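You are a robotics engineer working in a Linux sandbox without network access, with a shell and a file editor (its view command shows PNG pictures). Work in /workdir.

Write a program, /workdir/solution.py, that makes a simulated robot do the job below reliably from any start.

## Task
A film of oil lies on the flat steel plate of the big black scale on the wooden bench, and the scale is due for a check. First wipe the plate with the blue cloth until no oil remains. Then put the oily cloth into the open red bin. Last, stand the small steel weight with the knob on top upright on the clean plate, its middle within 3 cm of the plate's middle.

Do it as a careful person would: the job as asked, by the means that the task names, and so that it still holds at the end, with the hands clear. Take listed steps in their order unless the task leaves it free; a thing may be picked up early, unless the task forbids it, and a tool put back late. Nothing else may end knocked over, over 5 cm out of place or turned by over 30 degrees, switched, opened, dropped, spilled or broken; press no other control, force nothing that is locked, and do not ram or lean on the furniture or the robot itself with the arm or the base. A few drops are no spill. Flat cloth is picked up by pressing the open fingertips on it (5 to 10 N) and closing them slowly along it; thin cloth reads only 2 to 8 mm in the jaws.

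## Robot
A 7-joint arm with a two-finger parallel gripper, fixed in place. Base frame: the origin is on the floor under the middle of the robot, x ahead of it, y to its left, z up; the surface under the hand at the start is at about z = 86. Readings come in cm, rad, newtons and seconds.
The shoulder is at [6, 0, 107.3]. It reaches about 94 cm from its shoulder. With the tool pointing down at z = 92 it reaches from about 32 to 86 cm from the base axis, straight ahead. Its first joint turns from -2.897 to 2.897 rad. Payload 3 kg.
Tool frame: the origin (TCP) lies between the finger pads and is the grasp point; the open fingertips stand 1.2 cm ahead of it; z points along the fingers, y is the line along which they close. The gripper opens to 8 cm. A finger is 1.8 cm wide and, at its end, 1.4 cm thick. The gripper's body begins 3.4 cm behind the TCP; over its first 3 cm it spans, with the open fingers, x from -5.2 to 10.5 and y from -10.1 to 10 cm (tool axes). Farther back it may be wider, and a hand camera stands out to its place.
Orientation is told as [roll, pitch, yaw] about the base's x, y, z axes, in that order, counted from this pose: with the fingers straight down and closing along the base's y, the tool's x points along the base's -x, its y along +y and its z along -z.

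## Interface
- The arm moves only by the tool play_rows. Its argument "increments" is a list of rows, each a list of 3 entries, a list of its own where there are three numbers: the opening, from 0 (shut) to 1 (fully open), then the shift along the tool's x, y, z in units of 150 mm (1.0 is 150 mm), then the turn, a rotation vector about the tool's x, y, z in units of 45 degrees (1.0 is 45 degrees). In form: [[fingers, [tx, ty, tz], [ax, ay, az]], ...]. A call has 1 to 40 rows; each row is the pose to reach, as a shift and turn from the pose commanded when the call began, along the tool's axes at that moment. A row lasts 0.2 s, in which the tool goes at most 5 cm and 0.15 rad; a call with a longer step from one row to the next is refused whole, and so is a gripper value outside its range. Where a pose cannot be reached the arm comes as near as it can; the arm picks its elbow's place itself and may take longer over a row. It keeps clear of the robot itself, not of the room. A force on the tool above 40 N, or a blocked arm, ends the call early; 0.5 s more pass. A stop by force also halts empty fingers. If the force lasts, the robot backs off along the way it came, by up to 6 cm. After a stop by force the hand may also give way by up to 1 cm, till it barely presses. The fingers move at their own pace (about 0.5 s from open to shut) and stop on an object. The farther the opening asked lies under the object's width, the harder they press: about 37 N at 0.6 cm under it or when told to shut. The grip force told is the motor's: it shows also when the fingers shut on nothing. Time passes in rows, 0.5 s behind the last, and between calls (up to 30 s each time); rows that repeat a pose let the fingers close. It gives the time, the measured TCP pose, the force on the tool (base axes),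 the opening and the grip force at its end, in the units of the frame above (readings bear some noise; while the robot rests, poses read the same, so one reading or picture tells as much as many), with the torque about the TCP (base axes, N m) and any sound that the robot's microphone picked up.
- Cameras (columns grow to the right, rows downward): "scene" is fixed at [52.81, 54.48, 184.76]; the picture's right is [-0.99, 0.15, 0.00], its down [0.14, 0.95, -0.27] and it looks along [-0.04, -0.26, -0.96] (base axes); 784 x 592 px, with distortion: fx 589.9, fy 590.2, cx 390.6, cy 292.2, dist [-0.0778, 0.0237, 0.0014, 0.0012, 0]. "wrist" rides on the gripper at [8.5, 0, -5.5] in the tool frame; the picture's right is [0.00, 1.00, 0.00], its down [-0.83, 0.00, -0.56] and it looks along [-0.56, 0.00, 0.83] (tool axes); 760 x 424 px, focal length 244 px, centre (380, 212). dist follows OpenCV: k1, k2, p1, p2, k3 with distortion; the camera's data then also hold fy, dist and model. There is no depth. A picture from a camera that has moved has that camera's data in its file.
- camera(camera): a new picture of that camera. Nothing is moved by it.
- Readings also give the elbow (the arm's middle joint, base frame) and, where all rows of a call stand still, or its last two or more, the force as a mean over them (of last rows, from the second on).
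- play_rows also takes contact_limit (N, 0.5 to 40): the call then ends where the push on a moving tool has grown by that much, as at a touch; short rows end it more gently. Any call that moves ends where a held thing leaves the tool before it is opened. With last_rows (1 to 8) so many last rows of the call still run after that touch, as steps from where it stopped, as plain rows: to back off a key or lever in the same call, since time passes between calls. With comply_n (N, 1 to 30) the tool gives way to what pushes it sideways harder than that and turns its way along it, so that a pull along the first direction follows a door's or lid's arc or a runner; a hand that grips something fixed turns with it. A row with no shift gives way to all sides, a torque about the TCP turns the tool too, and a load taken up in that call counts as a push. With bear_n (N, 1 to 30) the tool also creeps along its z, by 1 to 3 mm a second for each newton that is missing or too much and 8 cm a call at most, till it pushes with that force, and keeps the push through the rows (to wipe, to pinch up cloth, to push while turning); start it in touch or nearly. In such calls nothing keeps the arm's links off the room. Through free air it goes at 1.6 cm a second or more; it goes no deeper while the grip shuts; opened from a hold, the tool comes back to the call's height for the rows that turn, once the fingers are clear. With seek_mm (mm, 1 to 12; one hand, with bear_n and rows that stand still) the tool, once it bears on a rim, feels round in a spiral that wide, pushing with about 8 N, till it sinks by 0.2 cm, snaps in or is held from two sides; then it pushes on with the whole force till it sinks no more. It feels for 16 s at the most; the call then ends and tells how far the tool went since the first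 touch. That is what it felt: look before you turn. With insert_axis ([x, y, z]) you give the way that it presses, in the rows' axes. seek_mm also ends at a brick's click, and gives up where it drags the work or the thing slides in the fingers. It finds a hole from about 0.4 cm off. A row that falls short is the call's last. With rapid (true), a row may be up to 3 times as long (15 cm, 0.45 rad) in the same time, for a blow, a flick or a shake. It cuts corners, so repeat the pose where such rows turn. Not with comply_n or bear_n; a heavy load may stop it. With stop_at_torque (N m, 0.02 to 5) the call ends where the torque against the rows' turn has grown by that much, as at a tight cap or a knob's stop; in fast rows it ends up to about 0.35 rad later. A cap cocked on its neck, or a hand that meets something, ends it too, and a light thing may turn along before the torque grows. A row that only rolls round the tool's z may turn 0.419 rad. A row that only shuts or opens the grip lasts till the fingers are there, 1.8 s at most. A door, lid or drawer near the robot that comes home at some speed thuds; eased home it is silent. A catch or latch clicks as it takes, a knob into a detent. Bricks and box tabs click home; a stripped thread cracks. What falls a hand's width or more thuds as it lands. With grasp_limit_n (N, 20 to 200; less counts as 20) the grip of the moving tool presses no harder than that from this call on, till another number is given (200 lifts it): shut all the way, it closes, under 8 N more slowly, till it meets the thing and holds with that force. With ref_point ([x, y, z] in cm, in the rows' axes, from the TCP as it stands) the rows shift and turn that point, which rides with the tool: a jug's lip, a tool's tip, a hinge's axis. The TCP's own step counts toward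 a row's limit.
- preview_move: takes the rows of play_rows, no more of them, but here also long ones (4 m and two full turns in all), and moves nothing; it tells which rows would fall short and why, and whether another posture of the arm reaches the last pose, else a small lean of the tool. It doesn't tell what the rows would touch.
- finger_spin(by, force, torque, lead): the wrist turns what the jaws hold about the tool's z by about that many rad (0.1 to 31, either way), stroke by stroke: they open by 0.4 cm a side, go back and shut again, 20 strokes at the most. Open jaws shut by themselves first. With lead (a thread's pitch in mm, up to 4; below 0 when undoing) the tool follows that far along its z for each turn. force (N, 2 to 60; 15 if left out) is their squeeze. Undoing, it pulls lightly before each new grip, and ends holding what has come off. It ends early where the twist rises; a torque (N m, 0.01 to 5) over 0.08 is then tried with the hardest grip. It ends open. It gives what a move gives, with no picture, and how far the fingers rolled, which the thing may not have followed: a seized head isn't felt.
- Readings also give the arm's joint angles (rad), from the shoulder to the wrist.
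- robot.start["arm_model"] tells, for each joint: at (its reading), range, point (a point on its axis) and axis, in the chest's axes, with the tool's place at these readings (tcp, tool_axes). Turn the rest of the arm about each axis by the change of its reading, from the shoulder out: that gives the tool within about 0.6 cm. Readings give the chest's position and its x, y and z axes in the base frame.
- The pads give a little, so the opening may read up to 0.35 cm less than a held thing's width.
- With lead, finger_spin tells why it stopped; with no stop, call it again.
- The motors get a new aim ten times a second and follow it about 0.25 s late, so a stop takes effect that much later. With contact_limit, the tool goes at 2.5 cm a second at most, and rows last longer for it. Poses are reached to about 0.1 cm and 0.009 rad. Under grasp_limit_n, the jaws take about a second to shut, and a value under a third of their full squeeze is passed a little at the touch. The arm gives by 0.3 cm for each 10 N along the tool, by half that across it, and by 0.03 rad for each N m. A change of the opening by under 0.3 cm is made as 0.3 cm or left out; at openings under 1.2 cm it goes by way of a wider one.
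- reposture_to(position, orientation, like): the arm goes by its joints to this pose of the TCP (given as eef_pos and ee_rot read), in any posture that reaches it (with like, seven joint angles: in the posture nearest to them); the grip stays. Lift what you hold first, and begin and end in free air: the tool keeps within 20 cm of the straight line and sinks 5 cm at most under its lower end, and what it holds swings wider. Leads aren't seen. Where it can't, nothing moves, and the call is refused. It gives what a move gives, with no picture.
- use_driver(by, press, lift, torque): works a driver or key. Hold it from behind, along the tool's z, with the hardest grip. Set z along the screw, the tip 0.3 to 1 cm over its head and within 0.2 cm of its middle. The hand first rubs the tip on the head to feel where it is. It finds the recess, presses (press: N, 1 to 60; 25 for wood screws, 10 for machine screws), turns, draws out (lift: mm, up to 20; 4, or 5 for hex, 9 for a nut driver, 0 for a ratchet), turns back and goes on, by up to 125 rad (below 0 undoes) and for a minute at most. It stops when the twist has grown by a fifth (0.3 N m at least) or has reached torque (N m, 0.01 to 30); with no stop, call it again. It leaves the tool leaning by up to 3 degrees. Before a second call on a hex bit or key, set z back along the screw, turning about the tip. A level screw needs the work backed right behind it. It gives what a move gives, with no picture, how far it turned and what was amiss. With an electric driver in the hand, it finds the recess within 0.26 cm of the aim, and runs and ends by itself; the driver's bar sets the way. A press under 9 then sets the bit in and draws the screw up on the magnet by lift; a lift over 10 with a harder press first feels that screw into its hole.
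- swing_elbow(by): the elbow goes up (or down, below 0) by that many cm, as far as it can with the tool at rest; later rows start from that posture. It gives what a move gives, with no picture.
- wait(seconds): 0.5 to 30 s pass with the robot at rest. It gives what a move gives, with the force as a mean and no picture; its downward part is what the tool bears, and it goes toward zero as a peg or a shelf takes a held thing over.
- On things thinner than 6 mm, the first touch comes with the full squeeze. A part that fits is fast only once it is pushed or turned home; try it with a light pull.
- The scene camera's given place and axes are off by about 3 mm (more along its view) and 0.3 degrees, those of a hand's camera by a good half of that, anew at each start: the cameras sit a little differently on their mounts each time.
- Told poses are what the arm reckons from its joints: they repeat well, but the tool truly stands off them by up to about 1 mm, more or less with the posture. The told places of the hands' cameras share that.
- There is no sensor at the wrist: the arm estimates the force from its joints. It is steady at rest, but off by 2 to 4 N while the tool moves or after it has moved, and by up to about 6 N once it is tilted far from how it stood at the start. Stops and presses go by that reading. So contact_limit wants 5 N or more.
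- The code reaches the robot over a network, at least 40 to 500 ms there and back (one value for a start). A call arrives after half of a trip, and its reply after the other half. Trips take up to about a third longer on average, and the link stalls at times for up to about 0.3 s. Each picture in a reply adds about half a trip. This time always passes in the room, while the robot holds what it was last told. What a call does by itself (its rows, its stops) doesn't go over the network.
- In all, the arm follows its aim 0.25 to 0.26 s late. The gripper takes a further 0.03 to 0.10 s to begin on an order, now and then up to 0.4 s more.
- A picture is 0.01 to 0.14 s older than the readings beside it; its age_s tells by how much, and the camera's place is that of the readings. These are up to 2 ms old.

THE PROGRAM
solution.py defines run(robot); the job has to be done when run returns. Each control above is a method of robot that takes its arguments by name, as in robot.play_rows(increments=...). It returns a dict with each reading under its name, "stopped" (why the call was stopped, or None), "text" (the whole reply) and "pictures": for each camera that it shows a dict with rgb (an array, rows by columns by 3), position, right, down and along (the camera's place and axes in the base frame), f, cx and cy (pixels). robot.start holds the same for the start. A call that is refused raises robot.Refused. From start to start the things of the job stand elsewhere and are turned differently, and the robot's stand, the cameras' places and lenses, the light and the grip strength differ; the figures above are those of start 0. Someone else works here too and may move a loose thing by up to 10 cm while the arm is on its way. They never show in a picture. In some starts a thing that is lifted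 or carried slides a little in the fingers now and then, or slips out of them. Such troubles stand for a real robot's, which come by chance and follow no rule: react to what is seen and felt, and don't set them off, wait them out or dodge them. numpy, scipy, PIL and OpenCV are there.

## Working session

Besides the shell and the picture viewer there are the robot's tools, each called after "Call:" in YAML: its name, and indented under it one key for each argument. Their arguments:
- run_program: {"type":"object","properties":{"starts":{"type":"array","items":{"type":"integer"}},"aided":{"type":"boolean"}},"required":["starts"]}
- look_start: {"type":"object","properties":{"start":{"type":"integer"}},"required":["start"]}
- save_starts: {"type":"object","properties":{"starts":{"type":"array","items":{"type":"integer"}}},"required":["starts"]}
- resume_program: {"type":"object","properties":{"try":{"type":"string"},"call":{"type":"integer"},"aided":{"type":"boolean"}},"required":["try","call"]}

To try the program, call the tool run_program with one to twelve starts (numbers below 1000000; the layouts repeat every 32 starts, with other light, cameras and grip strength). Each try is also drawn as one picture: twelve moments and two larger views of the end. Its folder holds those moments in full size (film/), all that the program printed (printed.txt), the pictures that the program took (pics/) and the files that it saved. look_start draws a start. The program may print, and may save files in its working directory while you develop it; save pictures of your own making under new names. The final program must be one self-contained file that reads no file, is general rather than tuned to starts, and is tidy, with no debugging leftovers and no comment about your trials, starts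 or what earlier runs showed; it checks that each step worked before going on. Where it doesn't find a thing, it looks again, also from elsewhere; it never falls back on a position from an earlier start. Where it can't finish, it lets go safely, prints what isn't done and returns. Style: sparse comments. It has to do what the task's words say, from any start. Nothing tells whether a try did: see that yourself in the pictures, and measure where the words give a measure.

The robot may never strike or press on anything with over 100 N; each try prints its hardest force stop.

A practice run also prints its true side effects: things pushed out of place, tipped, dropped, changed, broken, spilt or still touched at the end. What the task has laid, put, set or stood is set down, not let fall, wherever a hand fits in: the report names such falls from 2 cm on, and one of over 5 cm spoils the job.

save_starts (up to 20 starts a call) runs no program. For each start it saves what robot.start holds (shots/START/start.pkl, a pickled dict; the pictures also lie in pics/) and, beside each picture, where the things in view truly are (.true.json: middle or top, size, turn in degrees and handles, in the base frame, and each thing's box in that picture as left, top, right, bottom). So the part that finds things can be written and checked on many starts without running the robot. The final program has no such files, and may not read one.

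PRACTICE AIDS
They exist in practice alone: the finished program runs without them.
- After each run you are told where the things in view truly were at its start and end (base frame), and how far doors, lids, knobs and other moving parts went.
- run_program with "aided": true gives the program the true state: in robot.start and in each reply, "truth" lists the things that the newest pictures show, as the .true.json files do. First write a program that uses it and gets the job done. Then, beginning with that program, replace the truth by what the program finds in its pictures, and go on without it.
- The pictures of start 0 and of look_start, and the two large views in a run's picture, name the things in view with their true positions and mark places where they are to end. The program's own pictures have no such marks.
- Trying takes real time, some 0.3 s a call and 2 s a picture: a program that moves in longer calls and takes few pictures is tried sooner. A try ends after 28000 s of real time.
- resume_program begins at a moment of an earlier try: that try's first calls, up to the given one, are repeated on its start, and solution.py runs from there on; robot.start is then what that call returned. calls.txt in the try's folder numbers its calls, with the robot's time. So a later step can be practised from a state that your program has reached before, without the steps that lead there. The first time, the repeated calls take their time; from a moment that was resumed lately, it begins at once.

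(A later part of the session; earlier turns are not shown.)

```bash
cd /workdir; cat src/30_weight.py src/35_oil.py src/40_arm.py
```

```text
# The weight's model has its axes along the weight, aside, and toward the camera.

def circle(height, radius, count):
    angles = np.arange(count + 1) * 2 * np.pi / count
    return np.c_[np.full(count + 1, height), radius * np.cos(angles), radius * np.sin(angles)]


def weight_strokes():
    side = np.c_[np.vstack([np.linspace(*PROFILE[:2], 6), PROFILE[2:]]), np.zeros(10)]
    lines = [side, side * [1, -1, 1]] + [circle(*PROFILE[k], count) for k, count in ((0, 16), (1, 16), (4, 10), (5, 6))]
    return np.vstack([np.stack([line[:-1], line[1:]], 1) for line in lines])


def weight_skin():
    """Patches of the surface: places, and normals whose length is the area."""
    bands = [((0, 0), PROFILE[0]), (PROFILE[0], (1.7, RADIUS)), ((1.7, RADIUS), PROFILE[1]),
             PROFILE[1:3], PROFILE[3:5], PROFILE[4:6], (PROFILE[5], (TOP, 0))]
    places, normals = [], []
    for low, high in np.array(bands):
        height, radius = (low + high) / 2
        places.append(circle(height, radius, 8)[:-1])
        normals.append(radius * circle(low[1] - high[1], high[0] - low[0], 8)[:-1])
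    return np.vstack(places), np.vstack(normals)


def in_sight(points):
    """Which points the weight does not hide itself, for views from below its foot to over its top."""
    views = np.c_[-np.cos(SLANTS), 0 * SLANTS, np.sin(SLANTS)]
    rays = points[None, :, None] + views[:, None, None] * np.arange(0.2, 6, 0.1)[:, None]
    radius = np.interp(rays[..., 0], *PROFILE.T, left=0, right=0)
    return ~(np.hypot(rays[..., 1], rays[..., 2]) < radius - 0.1).any(-1)


SLANTS = np.linspace(0, np.pi, 37)
STROKES = weight_strokes()
SKIN, NORMALS = weight_skin()
STROKES_SEEN, SKIN_SEEN = in_sight(STROKES.mean(1)), in_sight(SKIN)


def mean_by(values, weights):
    return (values * weights).sum(1) / (weights.sum(1) + 1e-6)


class WeightView:
    """Scores poses of the weight by the edges and colours of one picture."""

    def __init__(self, shot, near, room):
        self.shot, self.room = shot, room
        sigma = max(0.3, 0.08 * shot.camera["f"] / np.linalg.norm(shot.position - at_height(near, BENCH + 3)))
        tensor = 0
        for image, gain in ((shot.light, 1.0), (shot.warm, 1.5)):
            down, right = np.gradient(blur(image, sigma) * gain * np.hypot(sigma, 1.1))
            tensor = tensor + np.array([right ** 2 - down ** 2, 2 * right * down, right ** 2 + down ** 2])
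        # Edge directions as doubled angles, so that clutter cancels out.
        self.edges = tensor[:2] / (tensor[2] + 0.04 ** 2) * shot.valid
        self.busy = blur(np.hypot(*self.edges), 8 * sigma + 2)
        tint = shot.warm - shot.wood_warm
        self.steel = (abs(tint + 0.45) < 0.8) & (abs(shot.green - 0.04) < 0.14) | ~shot.valid
        self.grey = ramp(-tint, 0.1, 0.35) * self.steel * shot.valid
        self.foreign = ~(shot.wood | shot.blue) & shot.valid

    def parts(self, feet, axes):
        shot, room = self.shot, self.room
        view = unit(shot.position - feet - TOP / 2 * axes)
        aside = unit(np.cross(axes, view))
        frames = np.stack([axes, aside, np.cross(aside, axes)], 1)
        cosine = np.clip(np.sum(axes * view, -1, keepdims=True), -1, 1)
        sine = np.sqrt(1 - cosine ** 2)
        slant = np.round(np.arccos(-cosine[:, 0]) / SLANTS[1]).astype(int)
        on_plate = feet[:, 2:] > PLATE_Z - 1

        strokes = np.subtract(*(shot.pixels(feet[:, None] + STROKES[:, k] @ frames) for k in (0, 1)))
        length = np.linalg.norm(strokes, axis=-1) * STROKES_SEEN[slant]
        right, down = np.moveaxis(unit(strokes), -1, 0)
        middles = STROKES.mean(1)
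        first, second = shot.sample(feet[:, None] + middles @ frames, *self.edges)
        support = (down ** 2 - right ** 2) * first - 2 * right * down * second
        upper = (middles[:, 0] - TOP / 2) * sine - middles[:, 2] * cosine > 0
        halves = [mean_by(support, length * half) for half in (upper, ~upper, middles[:, 1] > 0, middles[:, 1] < 0)]
        outline = mean_by(support, length)
        weakest = np.min(halves, 0)

        # Polished steel looks grey where it mirrors the room above, elsewhere like the bench.
        normals = NORMALS @ frames
        area = np.sum(normals * view[:, None], -1).clip(0) * SKIN_SEEN[slant]
        skyward = 2 * area * normals[..., 2] / np.sum(NORMALS ** 2, -1) - view[:, 2:] > 0
        steel, grey = shot.sample(feet[:, None] + SKIN @ frames, self.steel, self.grey)

        around = np.clip(1.15 * circle(0, 1, 16)[:-1, 1:], -1, 1)
        low, high = -RADIUS * abs(cosine), np.maximum(TOP * sine + 0.7 * abs(cosine), SHOULDER * sine + RADIUS * abs(cosine))
        along = (low + high - TOP * sine) / 2 + ((high - low) / 2 + 0.8) * around[:, 1]
        ring = ((feet + TOP / 2 * axes)[:, None] + (RADIUS + 0.8) * around[:, :1] * aside[:, None]
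                + along[..., None] * np.cross(view, aside)[:, None])
        rays = ring - shot.position
        on_bench, on_top = (ring + rays * (z - ring[..., 2:]) / np.minimum(rays[..., 2:], -1e-3) for z in (BENCH, PLATE_Z))
        bare = np.where(on_plate, rect_distance(on_top, room.plate, PLATE_HALF) < -0.8,
                        (room.wall_distance(on_bench) > 0) & (room.fixture_distance(on_bench) > 0)
                        & (room.fixture_distance(on_top) > 0))
        foreign, busy = shot.sample(ring, self.foreign, np.hypot(*self.edges))
        crowded = (np.where(on_plate, 0.6 * busy, foreign) * bare).mean(1)
        return outline, weakest, mean_by(steel, area), mean_by(grey, area * skyward), crowded, bare.mean(1)

    def score(self, feet, axes):
        outline, weakest, steel, grey, crowded, bare = self.parts(feet, axes)
        return ((outline + weakest) / 2 * steel * ramp(grey, -0.2, 0.8) * (1 - ramp(crowded, 0.08, 0.8))
                * ramp(bare, -0.4, 0.55))


def weight_poses(places, floors, angles):
    """Feet and axes of weights whose body is over these places; an angle of nan means upright."""
    lying = np.isfinite(angles)[:, None]
    axes = np.where(lying, at_height(heading(np.nan_to_num(angles)).T, 0), UP)
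    return np.c_[places, floors] + lying * (RADIUS * UP - SHOULDER / 2 * axes), axes


def best_weights(views, room, places, angles):
    floors = room.ground(places)
    scores = np.array([np.mean([view.score(*weight_poses(places, floors, np.full(len(places), angle)))
                                for view in views], 0) for angle in angles])
    return scores.max(0), angles[scores.argmax(0)]


def refined_weight(views, room, place, angle, reach=0.45):
    for half, step, turn in ((reach, 0.15, 0.12), (0.15, 0.05, 0.04)):
        places = grid(place, half, step).reshape(-1, 2)
        scores, angles = best_weights(views, room, places, np.unique(angle + turn * np.arange(-2, 3)))
        place, angle = places[scores.argmax()], angles[scores.argmax()]
    feet, axes = weight_poses(place[None], room.ground(place[None]), np.array([angle]))
    return Weight(feet[0], axes[0], float(scores.max()))


def track_weight(shots, weight, room):
    """The same pose of the weight, fitted anew."""
    place = (weight.foot + SHOULDER / 2 * weight.axis)[:2]
    angle = np.nan if weight.axis[2] > 0.5 else bearing(weight.axis)
    return refined_weight([WeightView(shot, place, room) for shot in shots], room, place, angle, 0.9)


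def find_weights(shot, near, within, room, count=1):
    """The likeliest poses of the weight, upright or lying, the best first."""
    view = WeightView(shot, near, room)
    places = grid(near, within, 0.3).reshape(-1, 2)
    places = places[room.may_hold_weight(places)]
    floors = room.ground(places)
    busy, grey, foreign = shot.sample(np.c_[places, floors + 2], view.busy, blur(view.grey, 9), blur(view.foreign, 25))
    places = places[(busy > 0.12) & (grey > 0.03) & ((floors > BENCH) | (foreign < 0.75))]
    found = []
    for angles in (np.array([np.nan]), np.arange(18) * np.pi / 9) if len(places) else ():
        scores, angles = best_weights([view], room, places, angles)
        for _ in range(count + 2):
            k = scores.argmax()
            found.append(refined_weight([view], room, places[k], angles[k]))
            scores[np.linalg.norm(places - places[k], axis=1) < 1.0] = -1
    distinct = []
    for weight in sorted(found, key=lambda entry: -entry.score):
        if all(np.linalg.norm(middle_of(weight) - middle_of(other)) > 5 for other in distinct):
            distinct.append(weight)
    return distinct[:count]


def find_oil(shots, plate):
    """Places on the plate that are yellower than the bare steel in every picture that shows them."""
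    places = grid(plate.xy, PLATE_HALF - 1.0, 0.125, plate.yaw)
    x, y = np.meshgrid(*[np.linspace(-1, 1, len(places))] * 2)
    terms = np.stack([x ** i * y ** j for i in range(4) for j in range(4 - i)], -1)
    oily, shown = np.ones(x.shape, bool), np.zeros(x.shape, bool)
    for shot in shots:
        warm, green, seen = shot.sample(at_height(places, PLATE_Z), shot.warm, shot.green,
                                        shot.valid & (shot.warm > shot.wood_warm - 0.9))
        steel = seen = morph(seen > 0.99, cv2.MORPH_ERODE, 6)
        if seen.mean() < 0.2:
            continue
        yellow = blur(warm / 2 + green, 2)
        for _ in range(5):
            yellow = yellow - terms @ np.linalg.lstsq(terms[steel][::7], yellow[steel][::7], rcond=None)[0]
            steel = seen & (yellow < np.median(yellow[seen]) + 0.02)
        oily &= morph(seen & (yellow > 0.035), cv2.MORPH_DILATE, 3) | ~seen
        shown |= seen
    return places[oily & shown] if shown.mean() > 0.7 else None

# ---------------------------------------------------------------- moving

# A pose is (x, y, z, yaw, lean x, lean y); the lean is the way the fingers point, times its angle.
FINGERS_DOWN = np.diag([-1.0, 1.0, -1.0])
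CAMERA = np.array([8.5, 0.0, -5.5])


def pose_of(position, yaw, lean=(0.0, 0.0)):
    return np.r_[position, yaw, lean]


def pitched(position, yaw, pitch):
    """The tool turned about its closing line; a positive pitch lowers the camera."""
    return pose_of(position, yaw, pitch * heading(yaw))


def rotation_of(pose):
    pose = np.asarray(pose, float)
    zero = np.zeros_like(pose[..., 0])
    lean = Rotation.from_rotvec(np.stack([pose[..., 5], -pose[..., 4], zero], -1))
    yaw = Rotation.from_rotvec(np.stack([zero, zero, pose[..., 3]], -1))
    return (lean * yaw).as_matrix() @ FINGERS_DOWN


def shifted(pose, by):
    return pose + np.r_[by, 0, 0, 0]


def raised(pose, z):
    return np.r_[pose[:2], z, pose[3:]]


def drawn_back(pose, by):
    return shifted(pose, -by * rotation_of(pose)[:, 2])


class Arm:
    def __init__(self, robot):
        self.robot = robot
        self.state = robot.start
        self.opening = float(np.clip(self.gap / 8, 0, 1))
        model = robot.start["arm_model"]
        shoulder, elbow, wrist = (np.array(model["point"][k]) for k in (1, 3, 5))
        self.shoulder = shoulder + robot.start["chest position"]
        self.upper_arm = np.linalg.norm(elbow - shoulder)
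        self.length = self.upper_arm + np.linalg.norm(wrist - elbow)
        offset = np.array(model["tool_axes"]) @ (wrist - model["tcp"])
        self.wrist_back, self.wrist_aside = -offset[2], np.hypot(*offset[:2])
        self.roll_range = model["range"][6]

    @property
    def position(self):
        return np.array(self.state["eef_pos"], float)

    @property
    def rotation(self):
        return Rotation.from_euler("xyz", self.state["ee_rot"]).as_matrix() @ FINGERS_DOWN

    @property
    def gap(self):
        return self.state["finger_gap"]

    @property
    def pose(self):
        fingers = self.rotation[:, 2]
        lean = np.arccos(np.clip(-fingers[2], -1, 1)) * heading(bearing(fingers))
        upright = rotation_of(pose_of([0, 0, 0], 0, lean)) @ FINGERS_DOWN
        yaw = bearing(-(upright.T @ self.rotation)[:, 0])
        rough = self.facing(self.position) - self.state["joint angles"][6]
        return pose_of(self.position, rough + wrapped(yaw - rough), lean)

    def facing(self, place):
        return bearing(place[:2] - self.shoulder[:2])

    def within_roll(self, yaw, place):
        """The same yaw, counted so that it lies nearest to the middle of the last joint's range."""
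        middle = self.facing(place) - np.mean(self.roll_range)
        return middle + wrapped(yaw - middle)

    def rows(self, poses, step, turn):
        position, rotation, last = self.position, self.rotation, self.pose
        rows = []
        for pose in poses:
            change = pose - last
            count = max(1, int(np.ceil(max(np.linalg.norm(change[:3]) / step,
                                           (abs(change[3]) + np.linalg.norm(change[4:])) / turn))))
            for between in np.linspace(last, pose, count + 1)[1:]:
                shift = rotation.T @ (between[:3] - position) / 15
                spin = Rotation.from_matrix(rotation.T @ rotation_of(between)).as_rotvec() / (np.pi / 4)
                rows.append((between, [self.opening, shift.tolist(), spin.tolist()]))
            last = pose
        return rows

    def play(self, rows, **options):
        self.state = self.robot.play_rows(increments=rows, **options)
        trace(self, options)
        return self.state["stopped"]

    def follow(self, poses, step=3.0, turn=0.13, **options):
        """Go through the poses in turn; returns why the arm stopped early, if it did."""
        for k, _ in enumerate(poses):
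            rows = self.rows(poses[:k + 1], step, turn)
            if len(rows) > 39:
                part = poses[:k] or [rows[37][0]]
                return (self.follow(part, step, turn, **options)
                        or self.follow(poses[k:], step, turn, **options))
        return self.play([row for _, row in rows + rows[-1:]], **options)

    def reaches(self, poses):
        rows = [row for _, row in self.rows(poses, 12, 0.5)]
        try:
            text = self.robot.preview_move(increments=rows)["text"]
        except self.robot.Refused:
            return False
        return "every row is in reach" in text

    def swing_to(self, pose):
        """Go there by the joints, into a posture with the elbow upright."""
        facing = self.facing(pose)
        self.state = self.robot.reposture_to(
            position=pose[:3].tolist(), like=[facing, -0.4, 0.0, 2.3, 0.0, 1.3, facing - pose[3]],
            orientation=Rotation.from_matrix(rotation_of(pose) @ FINGERS_DOWN).as_euler("xyz").tolist())
        trace(self, "swing")

    def set_fingers(self, *gaps, **options):
        self.opening = gaps[-1] / 8
        return self.play([[gap / 8, [0, 0, 0], [0, 0, 0]] for gap in gaps], **options)

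    def look(self, camera="wrist"):
        picture = self.robot.camera(camera=camera)["pictures"][camera]
        return Shot(picture, (self.position, self.rotation, self.gap) if camera == "wrist" else None)
```

```bash
cd /workdir; cat src/50_room.py src/60_plan.py; cat dev/ms.py dev/o2.py dev/aid2.py
```

```text
# ---------------------------------------------------------------- keeping clear

UNSAFE = 100.0


def finger_points(gap):
    parts = []
    for side in (-1, 1):
        parts += [box_corners((-0.9, 0.9), side * (gap / 2 + np.array([0, 1.4])), (1.2, -0.6)),
                  box_corners((-1.2, 1.2), side * (gap / 2 + np.array([1.0, 2.6])), (-2.3,))]
    return np.vstack(parts)


def body_points():
    """The gripper's body, the box on its one side, the camera on the other, and the last link."""
    across = np.linspace(-10.2, 10.2, 15)
    camera = [(x, y, z) for x, z in ((9.6, -4.9), (11.1, -6.8), (7.9, -6.2), (6.5, -7.5), (4.5, -8.3))
              for y in (-1.8, 1.8)]
    link = [np.r_[4.6 * heading(a), z] for a in np.arange(8) * np.pi / 4 for z in (-11, -20, -29)]
    return np.vstack([box_corners((-1.9, 1.9), across, (-3.4,)),
                      box_corners((-3.0, 3.0), across[::2], (-7.5, -12.0)),
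                      box_corners((-5.3, -4.0, -3.0), (-1.8, 0, 1.8), (-4.4, -8.2)),
                      box_corners((-3.7, 3.7), (-9.0,), (-11.0, -15.0)), camera, link])


def rect_distance(points, rect, half, offset=0.0):
    """Signed distance in plan from a rectangle, whose middle lies offset along the yaw."""
    beyond = abs((points[..., :2] - rect.xy) @ turned(rect.yaw) - [offset, 0]) - half
    return np.linalg.norm(np.maximum(beyond, 0), axis=-1) + np.minimum(beyond.max(-1), 0)


def prism_distance(aside, above):
    return np.hypot(np.maximum(aside, 0), np.maximum(above, 0)) + np.minimum(np.maximum(aside, above), 0)


class Room:
    """What is known to stand on the bench, and how well poses of the hand keep off it."""

    def __init__(self, arm):
        self.arm = arm
        self.plate = self.bin = self.wall = self.weight = None
        self.clutter = []
        self.body = body_points()

    def panel_distance(self, points):
        return rect_distance(points, self.plate, (PLATE_HALF + PANEL_DEPTH / 2, PLATE_HALF + 1),
                             0.5 - PANEL_DEPTH / 2)

    def ground(self, places):
        height = np.where(self.panel_distance(places) < 0, BENCH + 3.4, BENCH)
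        return np.where(rect_distance(places, self.plate, PLATE_HALF) < 0, PLATE_Z, height)

    def along_plate(self, places):
        return (places[..., :2] - self.plate.xy) @ heading(self.plate.yaw)

    def fixture_distance(self, places):
        """Distance in plan from the scale and the bin."""
        distance = self.panel_distance(places)
        return np.minimum(distance, rect_distance(places, self.bin, BIN_HALF)) if self.bin else distance

    def may_hold_weight(self, places):
        return ((self.fixture_distance(places) > 0.3) & (self.wall_distance(places) > 0.8 - HANDLE_DEPTH)
                & (self.along_plate(places) > -PLATE_HALF)
                | (rect_distance(places, self.plate, PLATE_HALF) < -0.5))

    def map_clutter(self, centre, shots, covered):
        """Things may stand wherever no picture shows wood or the thing to be picked up."""
        places = grid(centre, 40, 0.5)
        free = np.zeros(places.shape[:2], bool)
        for shot in shots:
            free |= shot.sample(at_height(places, BENCH), shot.wood | covered(shot)) > 0.5
        free |= (self.fixture_distance(places) < 1.5) | (self.wall_distance(places) < 0)
        free = morph(free, cv2.MORPH_CLOSE, 2)
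        # The wide ones at the back of the bench may be tall.
        tall = morph(~free, cv2.MORPH_ERODE, 8) & (self.along_plate(places) > PLATE_HALF + 10)
        self.clutter = [(places[0, 0], 0.5 * ndimage.distance_transform_edt(~mask), top)
                        for mask, top in ((~free, CLUTTER_Z), (tall, BENCH + 45)) if mask.any()]

    def wall_distance(self, points):
        if self.wall is None:
            return np.full(points.shape[:-1], 99.0)
        return (points[..., :2] - self.wall.xy) @ self.wall.normal - HANDLE_DEPTH

    def thing_distance(self, points, with_weight):
        z = points[..., 2]
        gaps = [z - BENCH,
                prism_distance(rect_distance(points, self.plate, PLATE_HALF), z - PLATE_Z),
                prism_distance(self.panel_distance(points), z - BENCH - 3.8)]
        if self.bin:
            gaps.append(prism_distance(abs(rect_distance(points, self.bin, BIN_HALF) + 0.2) - 0.3, z - BIN_Z))
        if self.weight and with_weight:
            middle = middle_of(self.weight)
            gaps.append(prism_distance(np.linalg.norm(points[..., :2] - middle[:2], axis=-1) - 2.8 + self.weight.axis[2],
                                       z - middle[2] - 1.4 - 1.3 * self.weight.axis[2]))
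        for corner, distance, top in self.clutter:
            cells = np.moveaxis((points[..., :2] - corner) / 0.5, -1, 0)
            aside = ndimage.map_coordinates(distance, cells, order=1, cval=9.0)
            gaps.append(prism_distance(aside, z - top) + 0.5)
        return np.min(gaps, 0)

    def rate(self, poses, gap, with_weight=False, support=None):
        """A cost for each pose that grows as it gets tight. The fingertips may touch the support."""
        arm, poses = self.arm, np.atleast_2d(poses)
        rotations = rotation_of(poses)
        fingers, body = (np.einsum("nij,pj->npi", rotations, points) + poses[:, None, :3]
                         for points in (finger_points(gap), self.body))
        if support is not None:
            fingers[..., 2] = np.maximum(fingers[..., 2], np.reshape(support, (-1, 1)) + 2.0)

        along = rotations[:, :, 2]
        flange = poses[:, :3] - arm.wrist_back * along
        to_shoulder = arm.shoulder - flange
        back = to_shoulder - np.sum(to_shoulder * along, -1, keepdims=True) * along
        back /= np.linalg.norm(back, axis=-1, keepdims=True)
        wrist = flange + arm.wrist_aside * back
        span = np.linalg.norm(wrist - arm.shoulder, axis=-1)
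        roll = np.arctan2(np.sum(np.cross(back, rotations[:, :, 0]) * along, -1),
                          np.sum(back * rotations[:, :, 0], -1))
        roll_spare = np.ptp(arm.roll_range) / 2 - abs(wrapped(roll - np.mean(arm.roll_range)))
        joint = wrist[:, None] + np.cross(along, back)[:, None] * np.array([-8, 0, 8])[:, None]

        tips = [(self.thing_distance(fingers, with_weight).min(1), 0.5),
                (self.wall_distance(fingers).min(1) + 0.3, 0.7)]
        rest = [(self.thing_distance(body, with_weight).min(1), 0.7),
                (self.thing_distance(joint, with_weight).min(1) - 6, 1.5),
                (self.wall_distance(body).min(1), 1.5),
                (self.wall_distance(joint).min(1) - 6, 1.5),
                (arm.length - span, 0.7), (span - 26, 3.0), (10 * roll_spare - 1.5, 2.0)]
        cost = sum(np.exp(np.minimum(-spare / scale, 30)) for spare, scale in tips + rest)
        return cost + 0.02 * roll ** 2 + UNSAFE * (np.min([spare for spare, _ in rest], 0) < 0.2)

    def route(self, goal, gap, with_weight=True):
        """Poses that lead from here to the goal with the best clearance."""
        here = self.arm.pose
        routes = [[goal]]
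        for rise, inward in product((0, 4, 10), (0, 0.4, 0.9)):
            ends = [raised(pose, max(here[2], goal[2]) + rise) for pose in (here, goal)]
            inner = [shifted(pose, inward * at_height(self.plate.xy - pose[:2], 0)) for pose in ends]
            routes.append([ends[0], *inner, ends[1], goal])

        def cost(poses):
            corners = np.array([here, *poses])
            between = np.linspace(corners[:-1], corners[1:], 12).reshape(-1, 6)
            length = np.linalg.norm(np.diff(corners[:, :3], axis=0), axis=1).sum()
            return self.rate(between, gap, with_weight).max() + 0.008 * length

        corners = np.array([here, *min(routes, key=cost)])
        return list(corners[1:][np.linalg.norm(np.diff(corners, axis=0), axis=1) > 1e-3]) or [goal]


# ---------------------------------------------------------------- planning

Plan = namedtuple("Plan", "cost grip put gap width")


def grip_poses(arm, weight, wanted):
    """Ways to grip the weight: pose, cost, the weight's axis once the jaws have lined it up, its width."""
    for turn, pitch in product(np.radians(np.arange(-180, 180, 5)), np.radians(np.arange(-48, 46, 4))):
        lean = np.sign(pitch) * at_height(heading(turn), 0)
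        if weight.axis[2] > 0.5:
            for height, back in product((2.6, 3.0, 3.4), (0, 0.35)):
                pose = pitched(weight.foot + height * UP - back * lean, arm.within_roll(turn, weight.foot), pitch)
                yield pose, 0.1 * pitch ** 2 + 0.15 * (height - 2.6) + 0.4 * back, weight.axis, 2 * RADIUS
            continue
        yaw = arm.within_roll(bearing(weight.axis) + turn, weight.foot)
        lean = np.sign(pitch) * at_height(heading(yaw), 0)
        skew = wrapped(turn, np.pi / 2)
        across = abs(wrapped(turn, np.pi)) < np.pi / 4
        if wanted == "stand" and not (across and abs(skew) < 0.2 and lean @ weight.axis < 0 and abs(pitch) > 0.4):
            continue
        axis = at_height(heading(bearing(weight.axis) + skew), 0)
        lowest = 1.2 * np.cos(pitch) + 0.9 * abs(np.sin(pitch)) + 0.3 - RADIUS
        along = TOP / 2 if not across else 2.3 if wanted == "stand" else 1.8
        for higher, back in ((0, 0), (0.4, 0), (0, 0.7), (0, 1.4))[:4 if across and wanted == "lay" else 3]:
            place = weight.foot + along * weight.axis + (lowest + higher) * UP - back * lean
            yield (pitched(place, yaw, pitch), 0.5 * higher + 0.6 * back + (2.5 if across else 6.0) * skew ** 2
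                   + 0.5 * (not across), axis, 2 * RADIUS if across else TOP)


def rated_grips(room, weight, wanted, count):
    poses, costs, axes, widths = (np.array(column) for column in zip(*grip_poses(room.arm, weight, wanted)))
    support = weight.foot[2] - RADIUS * (1 - weight.axis[2])
    gaps = np.where(widths > 3, 7.8, 5.6)
    for gap in np.unique(gaps):
        costs[gaps == gap] += room.rate(poses[gaps == gap], gap, support=support)
    for k in np.argsort(costs)[:count]:
        rotation, place = rotation_of(poses[k]), poses[k][:3]
        foot = weight.foot
        if weight.axis[2] < 0.5:
            foot = place + np.r_[turned(bearing(axes[k]) - bearing(weight.axis)) @ (foot - place)[:2], foot[2] - place[2]]
        yield Plan(costs[k], poses[k], None, gaps[k], widths[k]), rotation.T @ (foot - place), rotation.T @ axes[k]


def put_poses(room, pitches):
    yaws = room.arm.within_roll(np.radians(np.arange(-180, 180, 15)), room.plate.xy)
    return np.array([pitched(np.zeros(3), yaw, pitch) for yaw, pitch in product(yaws, pitches)])


def standing_plans(room, weight, count=16):
    """Grips from which the weight can be stood on the plate; a few degrees of tilt right themselves."""
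    puts = put_poses(room, np.radians(np.arange(-56, 46, 4)))
    rotations = rotation_of(puts)
    for plan, foot, axis in rated_grips(room, weight, "stand", count):
        tilt = np.arccos(np.clip((rotations @ axis)[:, 2], -1, 1))
        fit = tilt < (0.02 if weight.axis[2] > 0.5 else 0.33)
        if fit.any():
            poses = puts[fit].copy()
            poses[:, :3] = at_height(room.plate.xy, PLATE_Z) + RADIUS * np.sin(tilt[fit, None]) * UP - rotations[fit] @ foot
            cost = (plan.cost + room.rate(poses, plan.gap, support=PLATE_Z) + 8 * tilt[fit] ** 2
                    + 0.03 * (poses[:, 3] - plan.grip[3]) ** 2)
            yield plan._replace(cost=cost.min(), put=poses[cost.argmin()])


def laying_plans(room, weight, count=10):
    """Grips for a weight that lies awkwardly, to lay it on the plate so that it can then be stood up."""
    ease = []
    for angle in np.arange(12) * np.pi / 6:
        axis = at_height(heading(angle), 0)
        laid = Weight(at_height(room.plate.xy, PLATE_Z + RADIUS) - TOP / 2 * axis, axis, 1)
        ease.append(min([plan.cost for plan in standing_plans(room, laid, 3)], default=UNSAFE))
    for plan, foot, axis in rated_grips(room, weight, "lay", count):
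        poses = put_poses(room, [plan.grip[4:] @ heading(plan.grip[3])])
        rotations = rotation_of(poses)
        axes = rotations @ axis
        poses[:, :3] = at_height(room.plate.xy, PLATE_Z + RADIUS) - rotations @ (foot + TOP / 2 * axis)
        later = np.interp(np.arctan2(axes[:, 1], axes[:, 0]), np.arange(12) * np.pi / 6, ease, period=2 * np.pi)
        cost = (plan.cost + room.rate(poses, plan.gap, support=PLATE_Z) + 0.5 * later + 0.8
                + 0.03 * (poses[:, 3] - plan.grip[3]) ** 2)
        yield plan._replace(cost=cost.min(), put=poses[cost.argmin()])


def view_poses(room, target, distance, turn=0.0):
    """Poses from which the hand's camera sees the target from as nearly above as the room allows."""
    arm, poses, costs = room.arm, [], []
    for yaw, pitch, slant in product(np.radians(np.arange(-90, 91, 15)), (0, 0.2, 0.4), (0.3, 0.45, 0.6, 0.8)):
        if 0.1 < slant - pitch < 0.7:
            pose = pitched(np.zeros(3), arm.facing(target) + yaw, pitch)
            camera = target + distance * np.r_[-np.sin(slant) * heading(pose[3]), np.cos(slant)]
            poses.append(shifted(pose, camera - rotation_of(pose) @ CAMERA))
            costs.append(0.5 * slant ** 2 + 0.2 * pitch + 0.2 * (yaw - turn) ** 2)
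    costs = costs + 3 * room.rate(poses, 8.0, with_weight=True)
    return [poses[k] for k in np.argsort(costs)[:10] if costs[k] < UNSAFE]


def pinch_poses(room, cloth):
    """Pinches near the cloth's middle with both fingertips on it, at one level; as (pose, gap)."""
    outside = np.ones(len(cloth.places), bool)
    if room.bin:
        outside = rect_distance(cloth.places, room.bin, BIN_HALF) > 1.0
    if not outside.any():
        return []
    middle = cloth.places[outside].mean(0)
    off = np.linalg.norm(cloth.places - middle, axis=1)
    spots = cloth.places[np.r_[off.argmin(), np.flatnonzero(outside & (cloth.depth > 1.0))[::25]]]
    cells = spatial.cKDTree(cloth.places)
    poses = np.array([pose_of(np.r_[xy, room.ground(xy) + 1.4], room.arm.facing(xy) + turn)
                      for xy, turn in product(spots, np.radians(np.arange(-90, 90, 15)))])
    found = []
    for gap in (8.0, 5.0):
        tips = poses[:, None, :2] + (gap / 2 + 0.7) * np.array([[-1], [1]]) * heading(poses[:, 3] + np.pi / 2).T[:, None]
        level = (abs(room.ground(tips) + 1.4 - poses[:, 2:3]) < 0.1).all(1) & (abs(poses[:, 2] - BENCH - 4.8) > 0.1)
        costs = (room.rate(poses, gap, True, poses[:, 2] - 1.4) + 0.3 * np.linalg.norm(poses[:, :2] - middle, axis=1)
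                 + cells.query(tips)[0].sum(1) + 0.2 * (8 - gap) + UNSAFE * ~level)
        found += [(costs[k], poses[k], gap) for k in np.argsort(costs)[:5] if costs[k] < UNSAFE]
    return [entry[1:] for entry in sorted(found, key=lambda entry: entry[0])]


def drop_poses(room):
    """Poses deep in the bin, with the hanging cloth's width along it.

    Far from the scale the hand leans, which keeps the forearm away from what stands beyond the bench.
    """
    away = room.bin.xy - room.plate.xy
    lean = np.arcsin(np.clip((np.linalg.norm(away) - 24) / 35, 0, 0.5)) * unit(away)
    poses, costs = [], []
    for side, skew, z in product((0, np.pi), (0, -0.2, 0.2), np.arange(BENCH + 3.5, BENCH + 10, 0.5)):
        yaw = room.arm.within_roll(room.bin.yaw + side + skew, room.bin.xy)
        poses.append(pose_of(at_height(room.bin.xy - 1.5 * lean, z), yaw, lean))
        costs.append(0.25 * (z - BENCH) + 5 * skew ** 2 + 0.3 * (yaw - room.arm.facing(room.bin.xy)) ** 2)
    costs = costs + room.rate(poses, 2.8)
    return [poses[k] for k in np.argsort(costs)[:10] if costs[k] < UNSAFE]
import sys,cv2,numpy as np,glob
run=sys.argv[1]; ncol=int(sys.argv[2]); w=int(sys.argv[3])
ims=[]
for n in sys.argv[4:]:
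    f=glob.glob(f'/workdir/runs/{run}*/pics/{n}*.png') or glob.glob(f'/workdir/runs/{run}*/{n}*')
    im=cv2.imread(f[0]); im=cv2.resize(im,(w,int(im.shape[0]*w/im.shape[1])),interpolation=cv2.INTER_AREA if w<im.shape[1] else cv2.INTER_CUBIC)
    cv2.putText(im,n,(5,18),0,.6,(0,255,255),1); ims.append(im)
rows=[]
for k in range(0,len(ims),ncol):
    r=ims[k:k+ncol]; h=max(i.shape[0] for i in r)
    r=[np.pad(i,((0,h-i.shape[0]),(0,0),(0,0))) for i in r]
    r=np.hstack(r); rows.append(np.pad(r,((0,0),(0,ncol*w-r.shape[1]),(0,0))))
cv2.imwrite('/workdir/out/a.png',np.vstack(rows))
from common import *
import sys
run=glob.glob(f'/workdir/runs/{sys.argv[1]}*')[0]
o=np.array([float(sys.argv[2]),float(sys.argv[3])])
ims=[]
for n in sys.argv[4:]:
    p=loadpic(glob.glob(f'{run}/pics/{n}*.png')[0])
    im=ortho(p,o,np.eye(2),(-12,12),(-12,12),91.2,0.06)
    f=im.astype(np.float32)
    hp=np.clip(128+6*(cv2.GaussianBlur(f,(0,0),1)-cv2.GaussianBlur(f,(0,0),20)),0,255).astype(np.uint8)
    im=np.vstack([im,hp])[...,::-1].copy(); cv2.putText(im,n,(5,18),0,.6,(0,255,255),1)
    ims.append(im)
cv2.imwrite('/workdir/out/a.png',np.hstack(ims))
def run(robot):
    job=Job(robot); arm,room=job.arm,job.room
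    rng=np.random.default_rng(int(abs(robot.start['eef_pos'][0])*1000))
    try:
        sc=arm.look('scene'); arm.look(); T=TRUTH
        pan=T['postal scale pan top']; room.plate=Rect(np.array(pan['top'][:2]),np.radians(pan['yaw']+90))
        b=T['reject bin']; room.bin=Rect(np.array(b['centre'][:2]),np.radians(b['yaw']))
        room.wall=find_wall(sc,room.plate.xy,60)
        arm.opening=1.
        w,shot=job.find_weight(None); room.weight=w
        plan=job.plan_for(w,shot)
        try:
            job.take_weight(w,shot,plan)
            h=raised(drawn_back(arm.pose,3),93.5); arm.follow([h],step=1.5)
            p=h[4:]@heading(h[3]); t=pitched(h[:3],h[3],p-.75) if p<.35 else h+np.r_[-5*heading(h[3]),.5,0,-.7*heading(h[3])]
            t[3]+=rng.uniform(-1.4,1.4) if p<.2 else 0; 
            if p<.2: t=pitched(t[:3],t[3],(p-.75)*rng.choice([-1,1])*.9)
            if room.rate(t,5.6)[0]<50: arm.follow([t],step=1.5)
            arm.set_fingers(8,8,8); robot.wait(seconds=2); arm.follow([shifted(arm.pose,5*UP)])
        except Hindered as e: print('pre',e)
        note('practice drop done'); room.weight=None
        job.stand_weight(); print('done',arm.state['time_s'])
        job.look_from_above()
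    except (Failed,Hindered) as e: print('FAILED',e)
    finally:
        pickle.dump(LOG,open('log.pkl','wb'))
```

View /workdir/runs/011_start219/film.png

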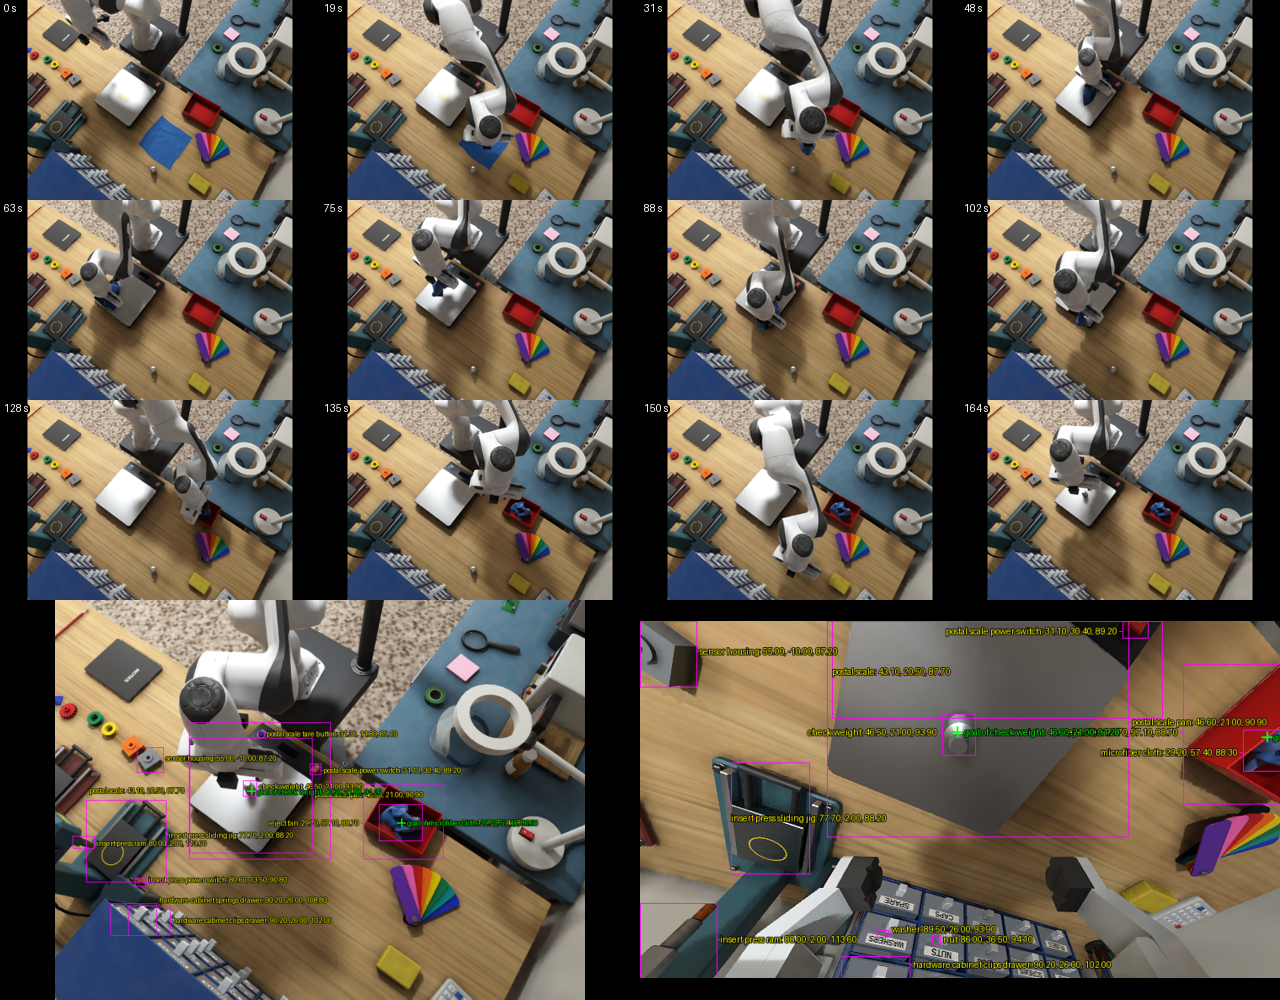

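```bash
cd /workdir; for s in 219 218 201; do echo == $s; grep '^#' runs/011_start$s/trace.txt | cut -c1-200; ls runs/011_start$s/pics | tr '\n' ' '; done
```

```text
== 219
# find_plate ([46.74, 20.75], 0.0)
# find_bin ([29.59, 57.13], 1.64)
# find_wall None
# find_cloth ([53.38, 50.66], 371.04)
# pic wrist 0
# find_plate ([46.24, 21.25], -3.14)
# find_wall None
# find_weights ([([67.54, 53.65, 88.7], [0.0, 0.0, 1.0], 0.55), ([67.42, 8.97, 87.38], [-1.0, -0.08, 0.0], 0.23), ([36.78, 32.12, 92.58], [-0.07, 1.0, 0.0], 0.23)], [None, None])
# pic wrist 1
# find_wall ([82.86, 48.54], [-1.0, 0.01])
# find_cloth ([53.02, 51.04], 386.24)
# pic wrist 2
# pic wrist 3
# find_oil (6.796875, [54.79, 30.16])
# pic wrist 4
# find_oil (5.015625, [54.18, 30.89])
# pic wrist 5
# find_oil (0.0, '')
# pic wrist 6
# find_bin ([29.23, 57.47], 1.63)
# pic wrist 7
# find_bin ([29.21, 57.51], 1.63)
# pic scene 8
# pic wrist 9
# find_wall ([82.65, 49.39], [-1.0, 0.0])
# find_weights ([([67.09, 53.8, 88.7], [0.0, 0.0, 1.0], 0.72)], [None, None])
# plan_for (0.22, [67.09, 53.8, 88.6, 0.17, 0.28, 0.05], [46.24, 21.25, 93.8, -0.79, 0.2, -0.2], np.float64(2.76))
# pic wrist 10
# track_weight (([67.19, 54.0, 88.7], [0.0, 0.0, 1.0], 0.74), [None, None])
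# track_weight (([67.14, 53.95, 88.7], [0.0, 0.0, 1.0], 0.64), [None, None])
# pic wrist 11
# find_wall ([83.07, 39.33], [-1.0, 0.0])
# find_weights ([([46.14, 21.0, 93.9], [0.0, 0.0, 1.0], 0.39)], [None, None])
000_scene.json 000_scene.png 000_wrist.json 000_wrist.png 002_wrist.json 002_wrist.png 006_wrist.json 006_wrist.png 010_wrist.json 010_wrist.png 032_wrist.json 032_wrist.png 034_wrist.json 034_wrist.png 047_wrist.json 047_wrist.png 049_wrist.json 049_wrist.png 060_wrist.json 060_wrist.png 061_scene.json 061_scene.png 064_wrist.json 064_wrist.png 068_wrist.json 068_wrist.png 081_wrist.json 081_wrist.png == 218
# find_plate ([40.98, -18.02], -0.79)
# find_bin None
# find_wall ([79.52, -30.93], [-0.71, 0.71])
# find_cloth ([65.66, -2.05], 295.2)
# pic wrist 0
# find_plate ([40.45, -18.2], -0.79)
# find_wall None
# find_weights ([([55.39, -7.83, 88.7], [0.0, 0.0, 1.0], 0.43), ([25.77, -46.68, 87.38], [0.86, 0.51, 0.0], 0.32), ([66.12, 2.11, 87.38], [0.95, 0.3, 0.0], 0.27)], [None, None])
# pic wrist 1
# find_wall ([83.74, -26.33], [-0.71, 0.71])
# find_cloth ([66.45, -1.92], 367.04)
# pic wrist 2
# pic wrist 3
# find_oil (0.0, '')
# pic scene 4
# find_bin ([51.04, 12.32], 0.85)
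# pic wrist 5
# find_bin ([49.82, 11.19], 0.84)
# pic wrist 6
# find_bin None
# pic scene 7
# find_bin None
# pic wrist 8
# find_bin None
# pic scene 9
# find_bin None
# pic wrist 10
# find_bin None
# pic scene 11
# pic wrist 12
# find_wall ([79.3, -30.55], [-0.71, 0.7])
# find_weights ([([54.89, -8.13, 88.7], [0.0, 0.0, 1.0], 0.7)], [None, None])
# plan_for (0.17, [54.89, -8.13, 88.6, 0.35, -0.52, -0.19], [40.45, -18.2, 93.8, -0.0, -0.56, 0.0], np.float64(2.76))
# pic wrist 13
# track_weight (([54.94, -8.13, 88.7], [0.0, 0.0, 1.0], 0.57), [None, None])
# track_weight (([54.94, -8.13, 88.7], [0.0, 0.0, 1.0], 0.62), [None, None])
# pic wrist 14
# find_wall None
# find_weights ([([40.4, -18.3, 93.9], [0.0, 0.0, 1.0], 0.49)], [None, None])
000_scene.json 000_scene.png 000_wrist.json 000_wrist.png 002_wrist.json 002_wrist.png 006_wrist.json 006_wrist.png 010_wrist.json 010_wrist.png 033_wrist.json 033_wrist.png 035_scene.json 035_scene.png 037_wrist.json 037_wrist.png 048_wrist.json 048_wrist.png 051_scene.json 051_scene.png 053_wrist.json 053_wrist.png 056_scene.json 056_scene.png 058_wrist.json 058_wrist.png 059_scene.json 059_scene.png 062_wrist.json 062_wrist.png 066_wrist.json 066_wrist.png 079_wrist.json 079_wrist.png == 201
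# find_plate ([40.5, 16.0], 0.0)
# find_bin ([27.21, 45.91], 0.19)
# find_wall None
# find_cloth ([47.08, 45.97], 373.44)
# pic wrist 0
# find_plate ([41.5, 16.0], 0.0)
# find_wall None
# find_weights ([([73.0, 26.5, 88.7], [0.0, 0.0, 1.0], 0.53), ([76.82, 14.1, 87.38], [-1.0, 0.0, 0.0], 0.25), ([51.95, 26.93, 92.58], [0.97, 0.24, 0.0], 0.22)], [None, None])
# pic wrist 1
# find_wall None
# find_cloth ([48.89, 45.53], 351.52)
# pic wrist 2
# pic wrist 3
# find_oil (2.234375, [32.75, 25.69])
# pic wrist 4
# find_oil (2.171875, [32.77, 25.71])
# pic wrist 5
# find_oil (0.0, '')
# pic wrist 6
# find_bin ([28.74, 45.87], 0.19)
# pic wrist 7
# find_bin None
# pic scene 8
# find_bin None
# pic wrist 9
# find_bin None
# pic scene 10
# find_bin None
# pic wrist 11
# find_bin None
# pic scene 12
# pic wrist 13
# find_wall ([77.98, 37.75], [-1.0, 0.01])
# find_weights ([([74.05, 26.0, 88.7], [0.0, 0.0, 1.0], 0.48)], [None, None])
# plan_for (1.62, [73.7, 26.0, 89.4, 0.0, 0.56, 0.0], [41.68, 15.7, 94.6, 2.09, -0.28, 0.48], np.float64(2.76))
# pic wrist 14
# track_weight (([74.4, 26.05, 88.7], [0.0, 0.0, 1.0], 0.55), [None, None])
# track_weight (([74.15, 26.0, 88.7], [0.0, 0.0, 1.0], 0.48), [None, None])
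# pic wrist 15
# find_wall ([78.21, 29.67], [-1.0, 0.01])
# find_weights ([([41.55, 15.95, 93.9], [0.0, 0.0, 1.0], 0.42)], [None, None])
000_scene.json 000_scene.png 000_wrist.json 000_wrist.png 002_wrist.json 002_wrist.png 006_wrist.json 006_wrist.png 010_wrist.json 010_wrist.png 032_wrist.json 032_wrist.png 034_wrist.json 034_wrist.png 047_wrist.json 047_wrist.png 049_wrist.json 049_wrist.png 059_wrist.json 059_wrist.png 062_scene.json 062_scene.png 064_wrist.json 064_wrist.png 066_scene.json 066_scene.png 068_wrist.json 068_wrist.png 069_scene.json 069_scene.png 072_wrist.json 072_wrist.png 075_wrist.json 075_wrist.png 089_wrist.json 089_wrist.png 
```

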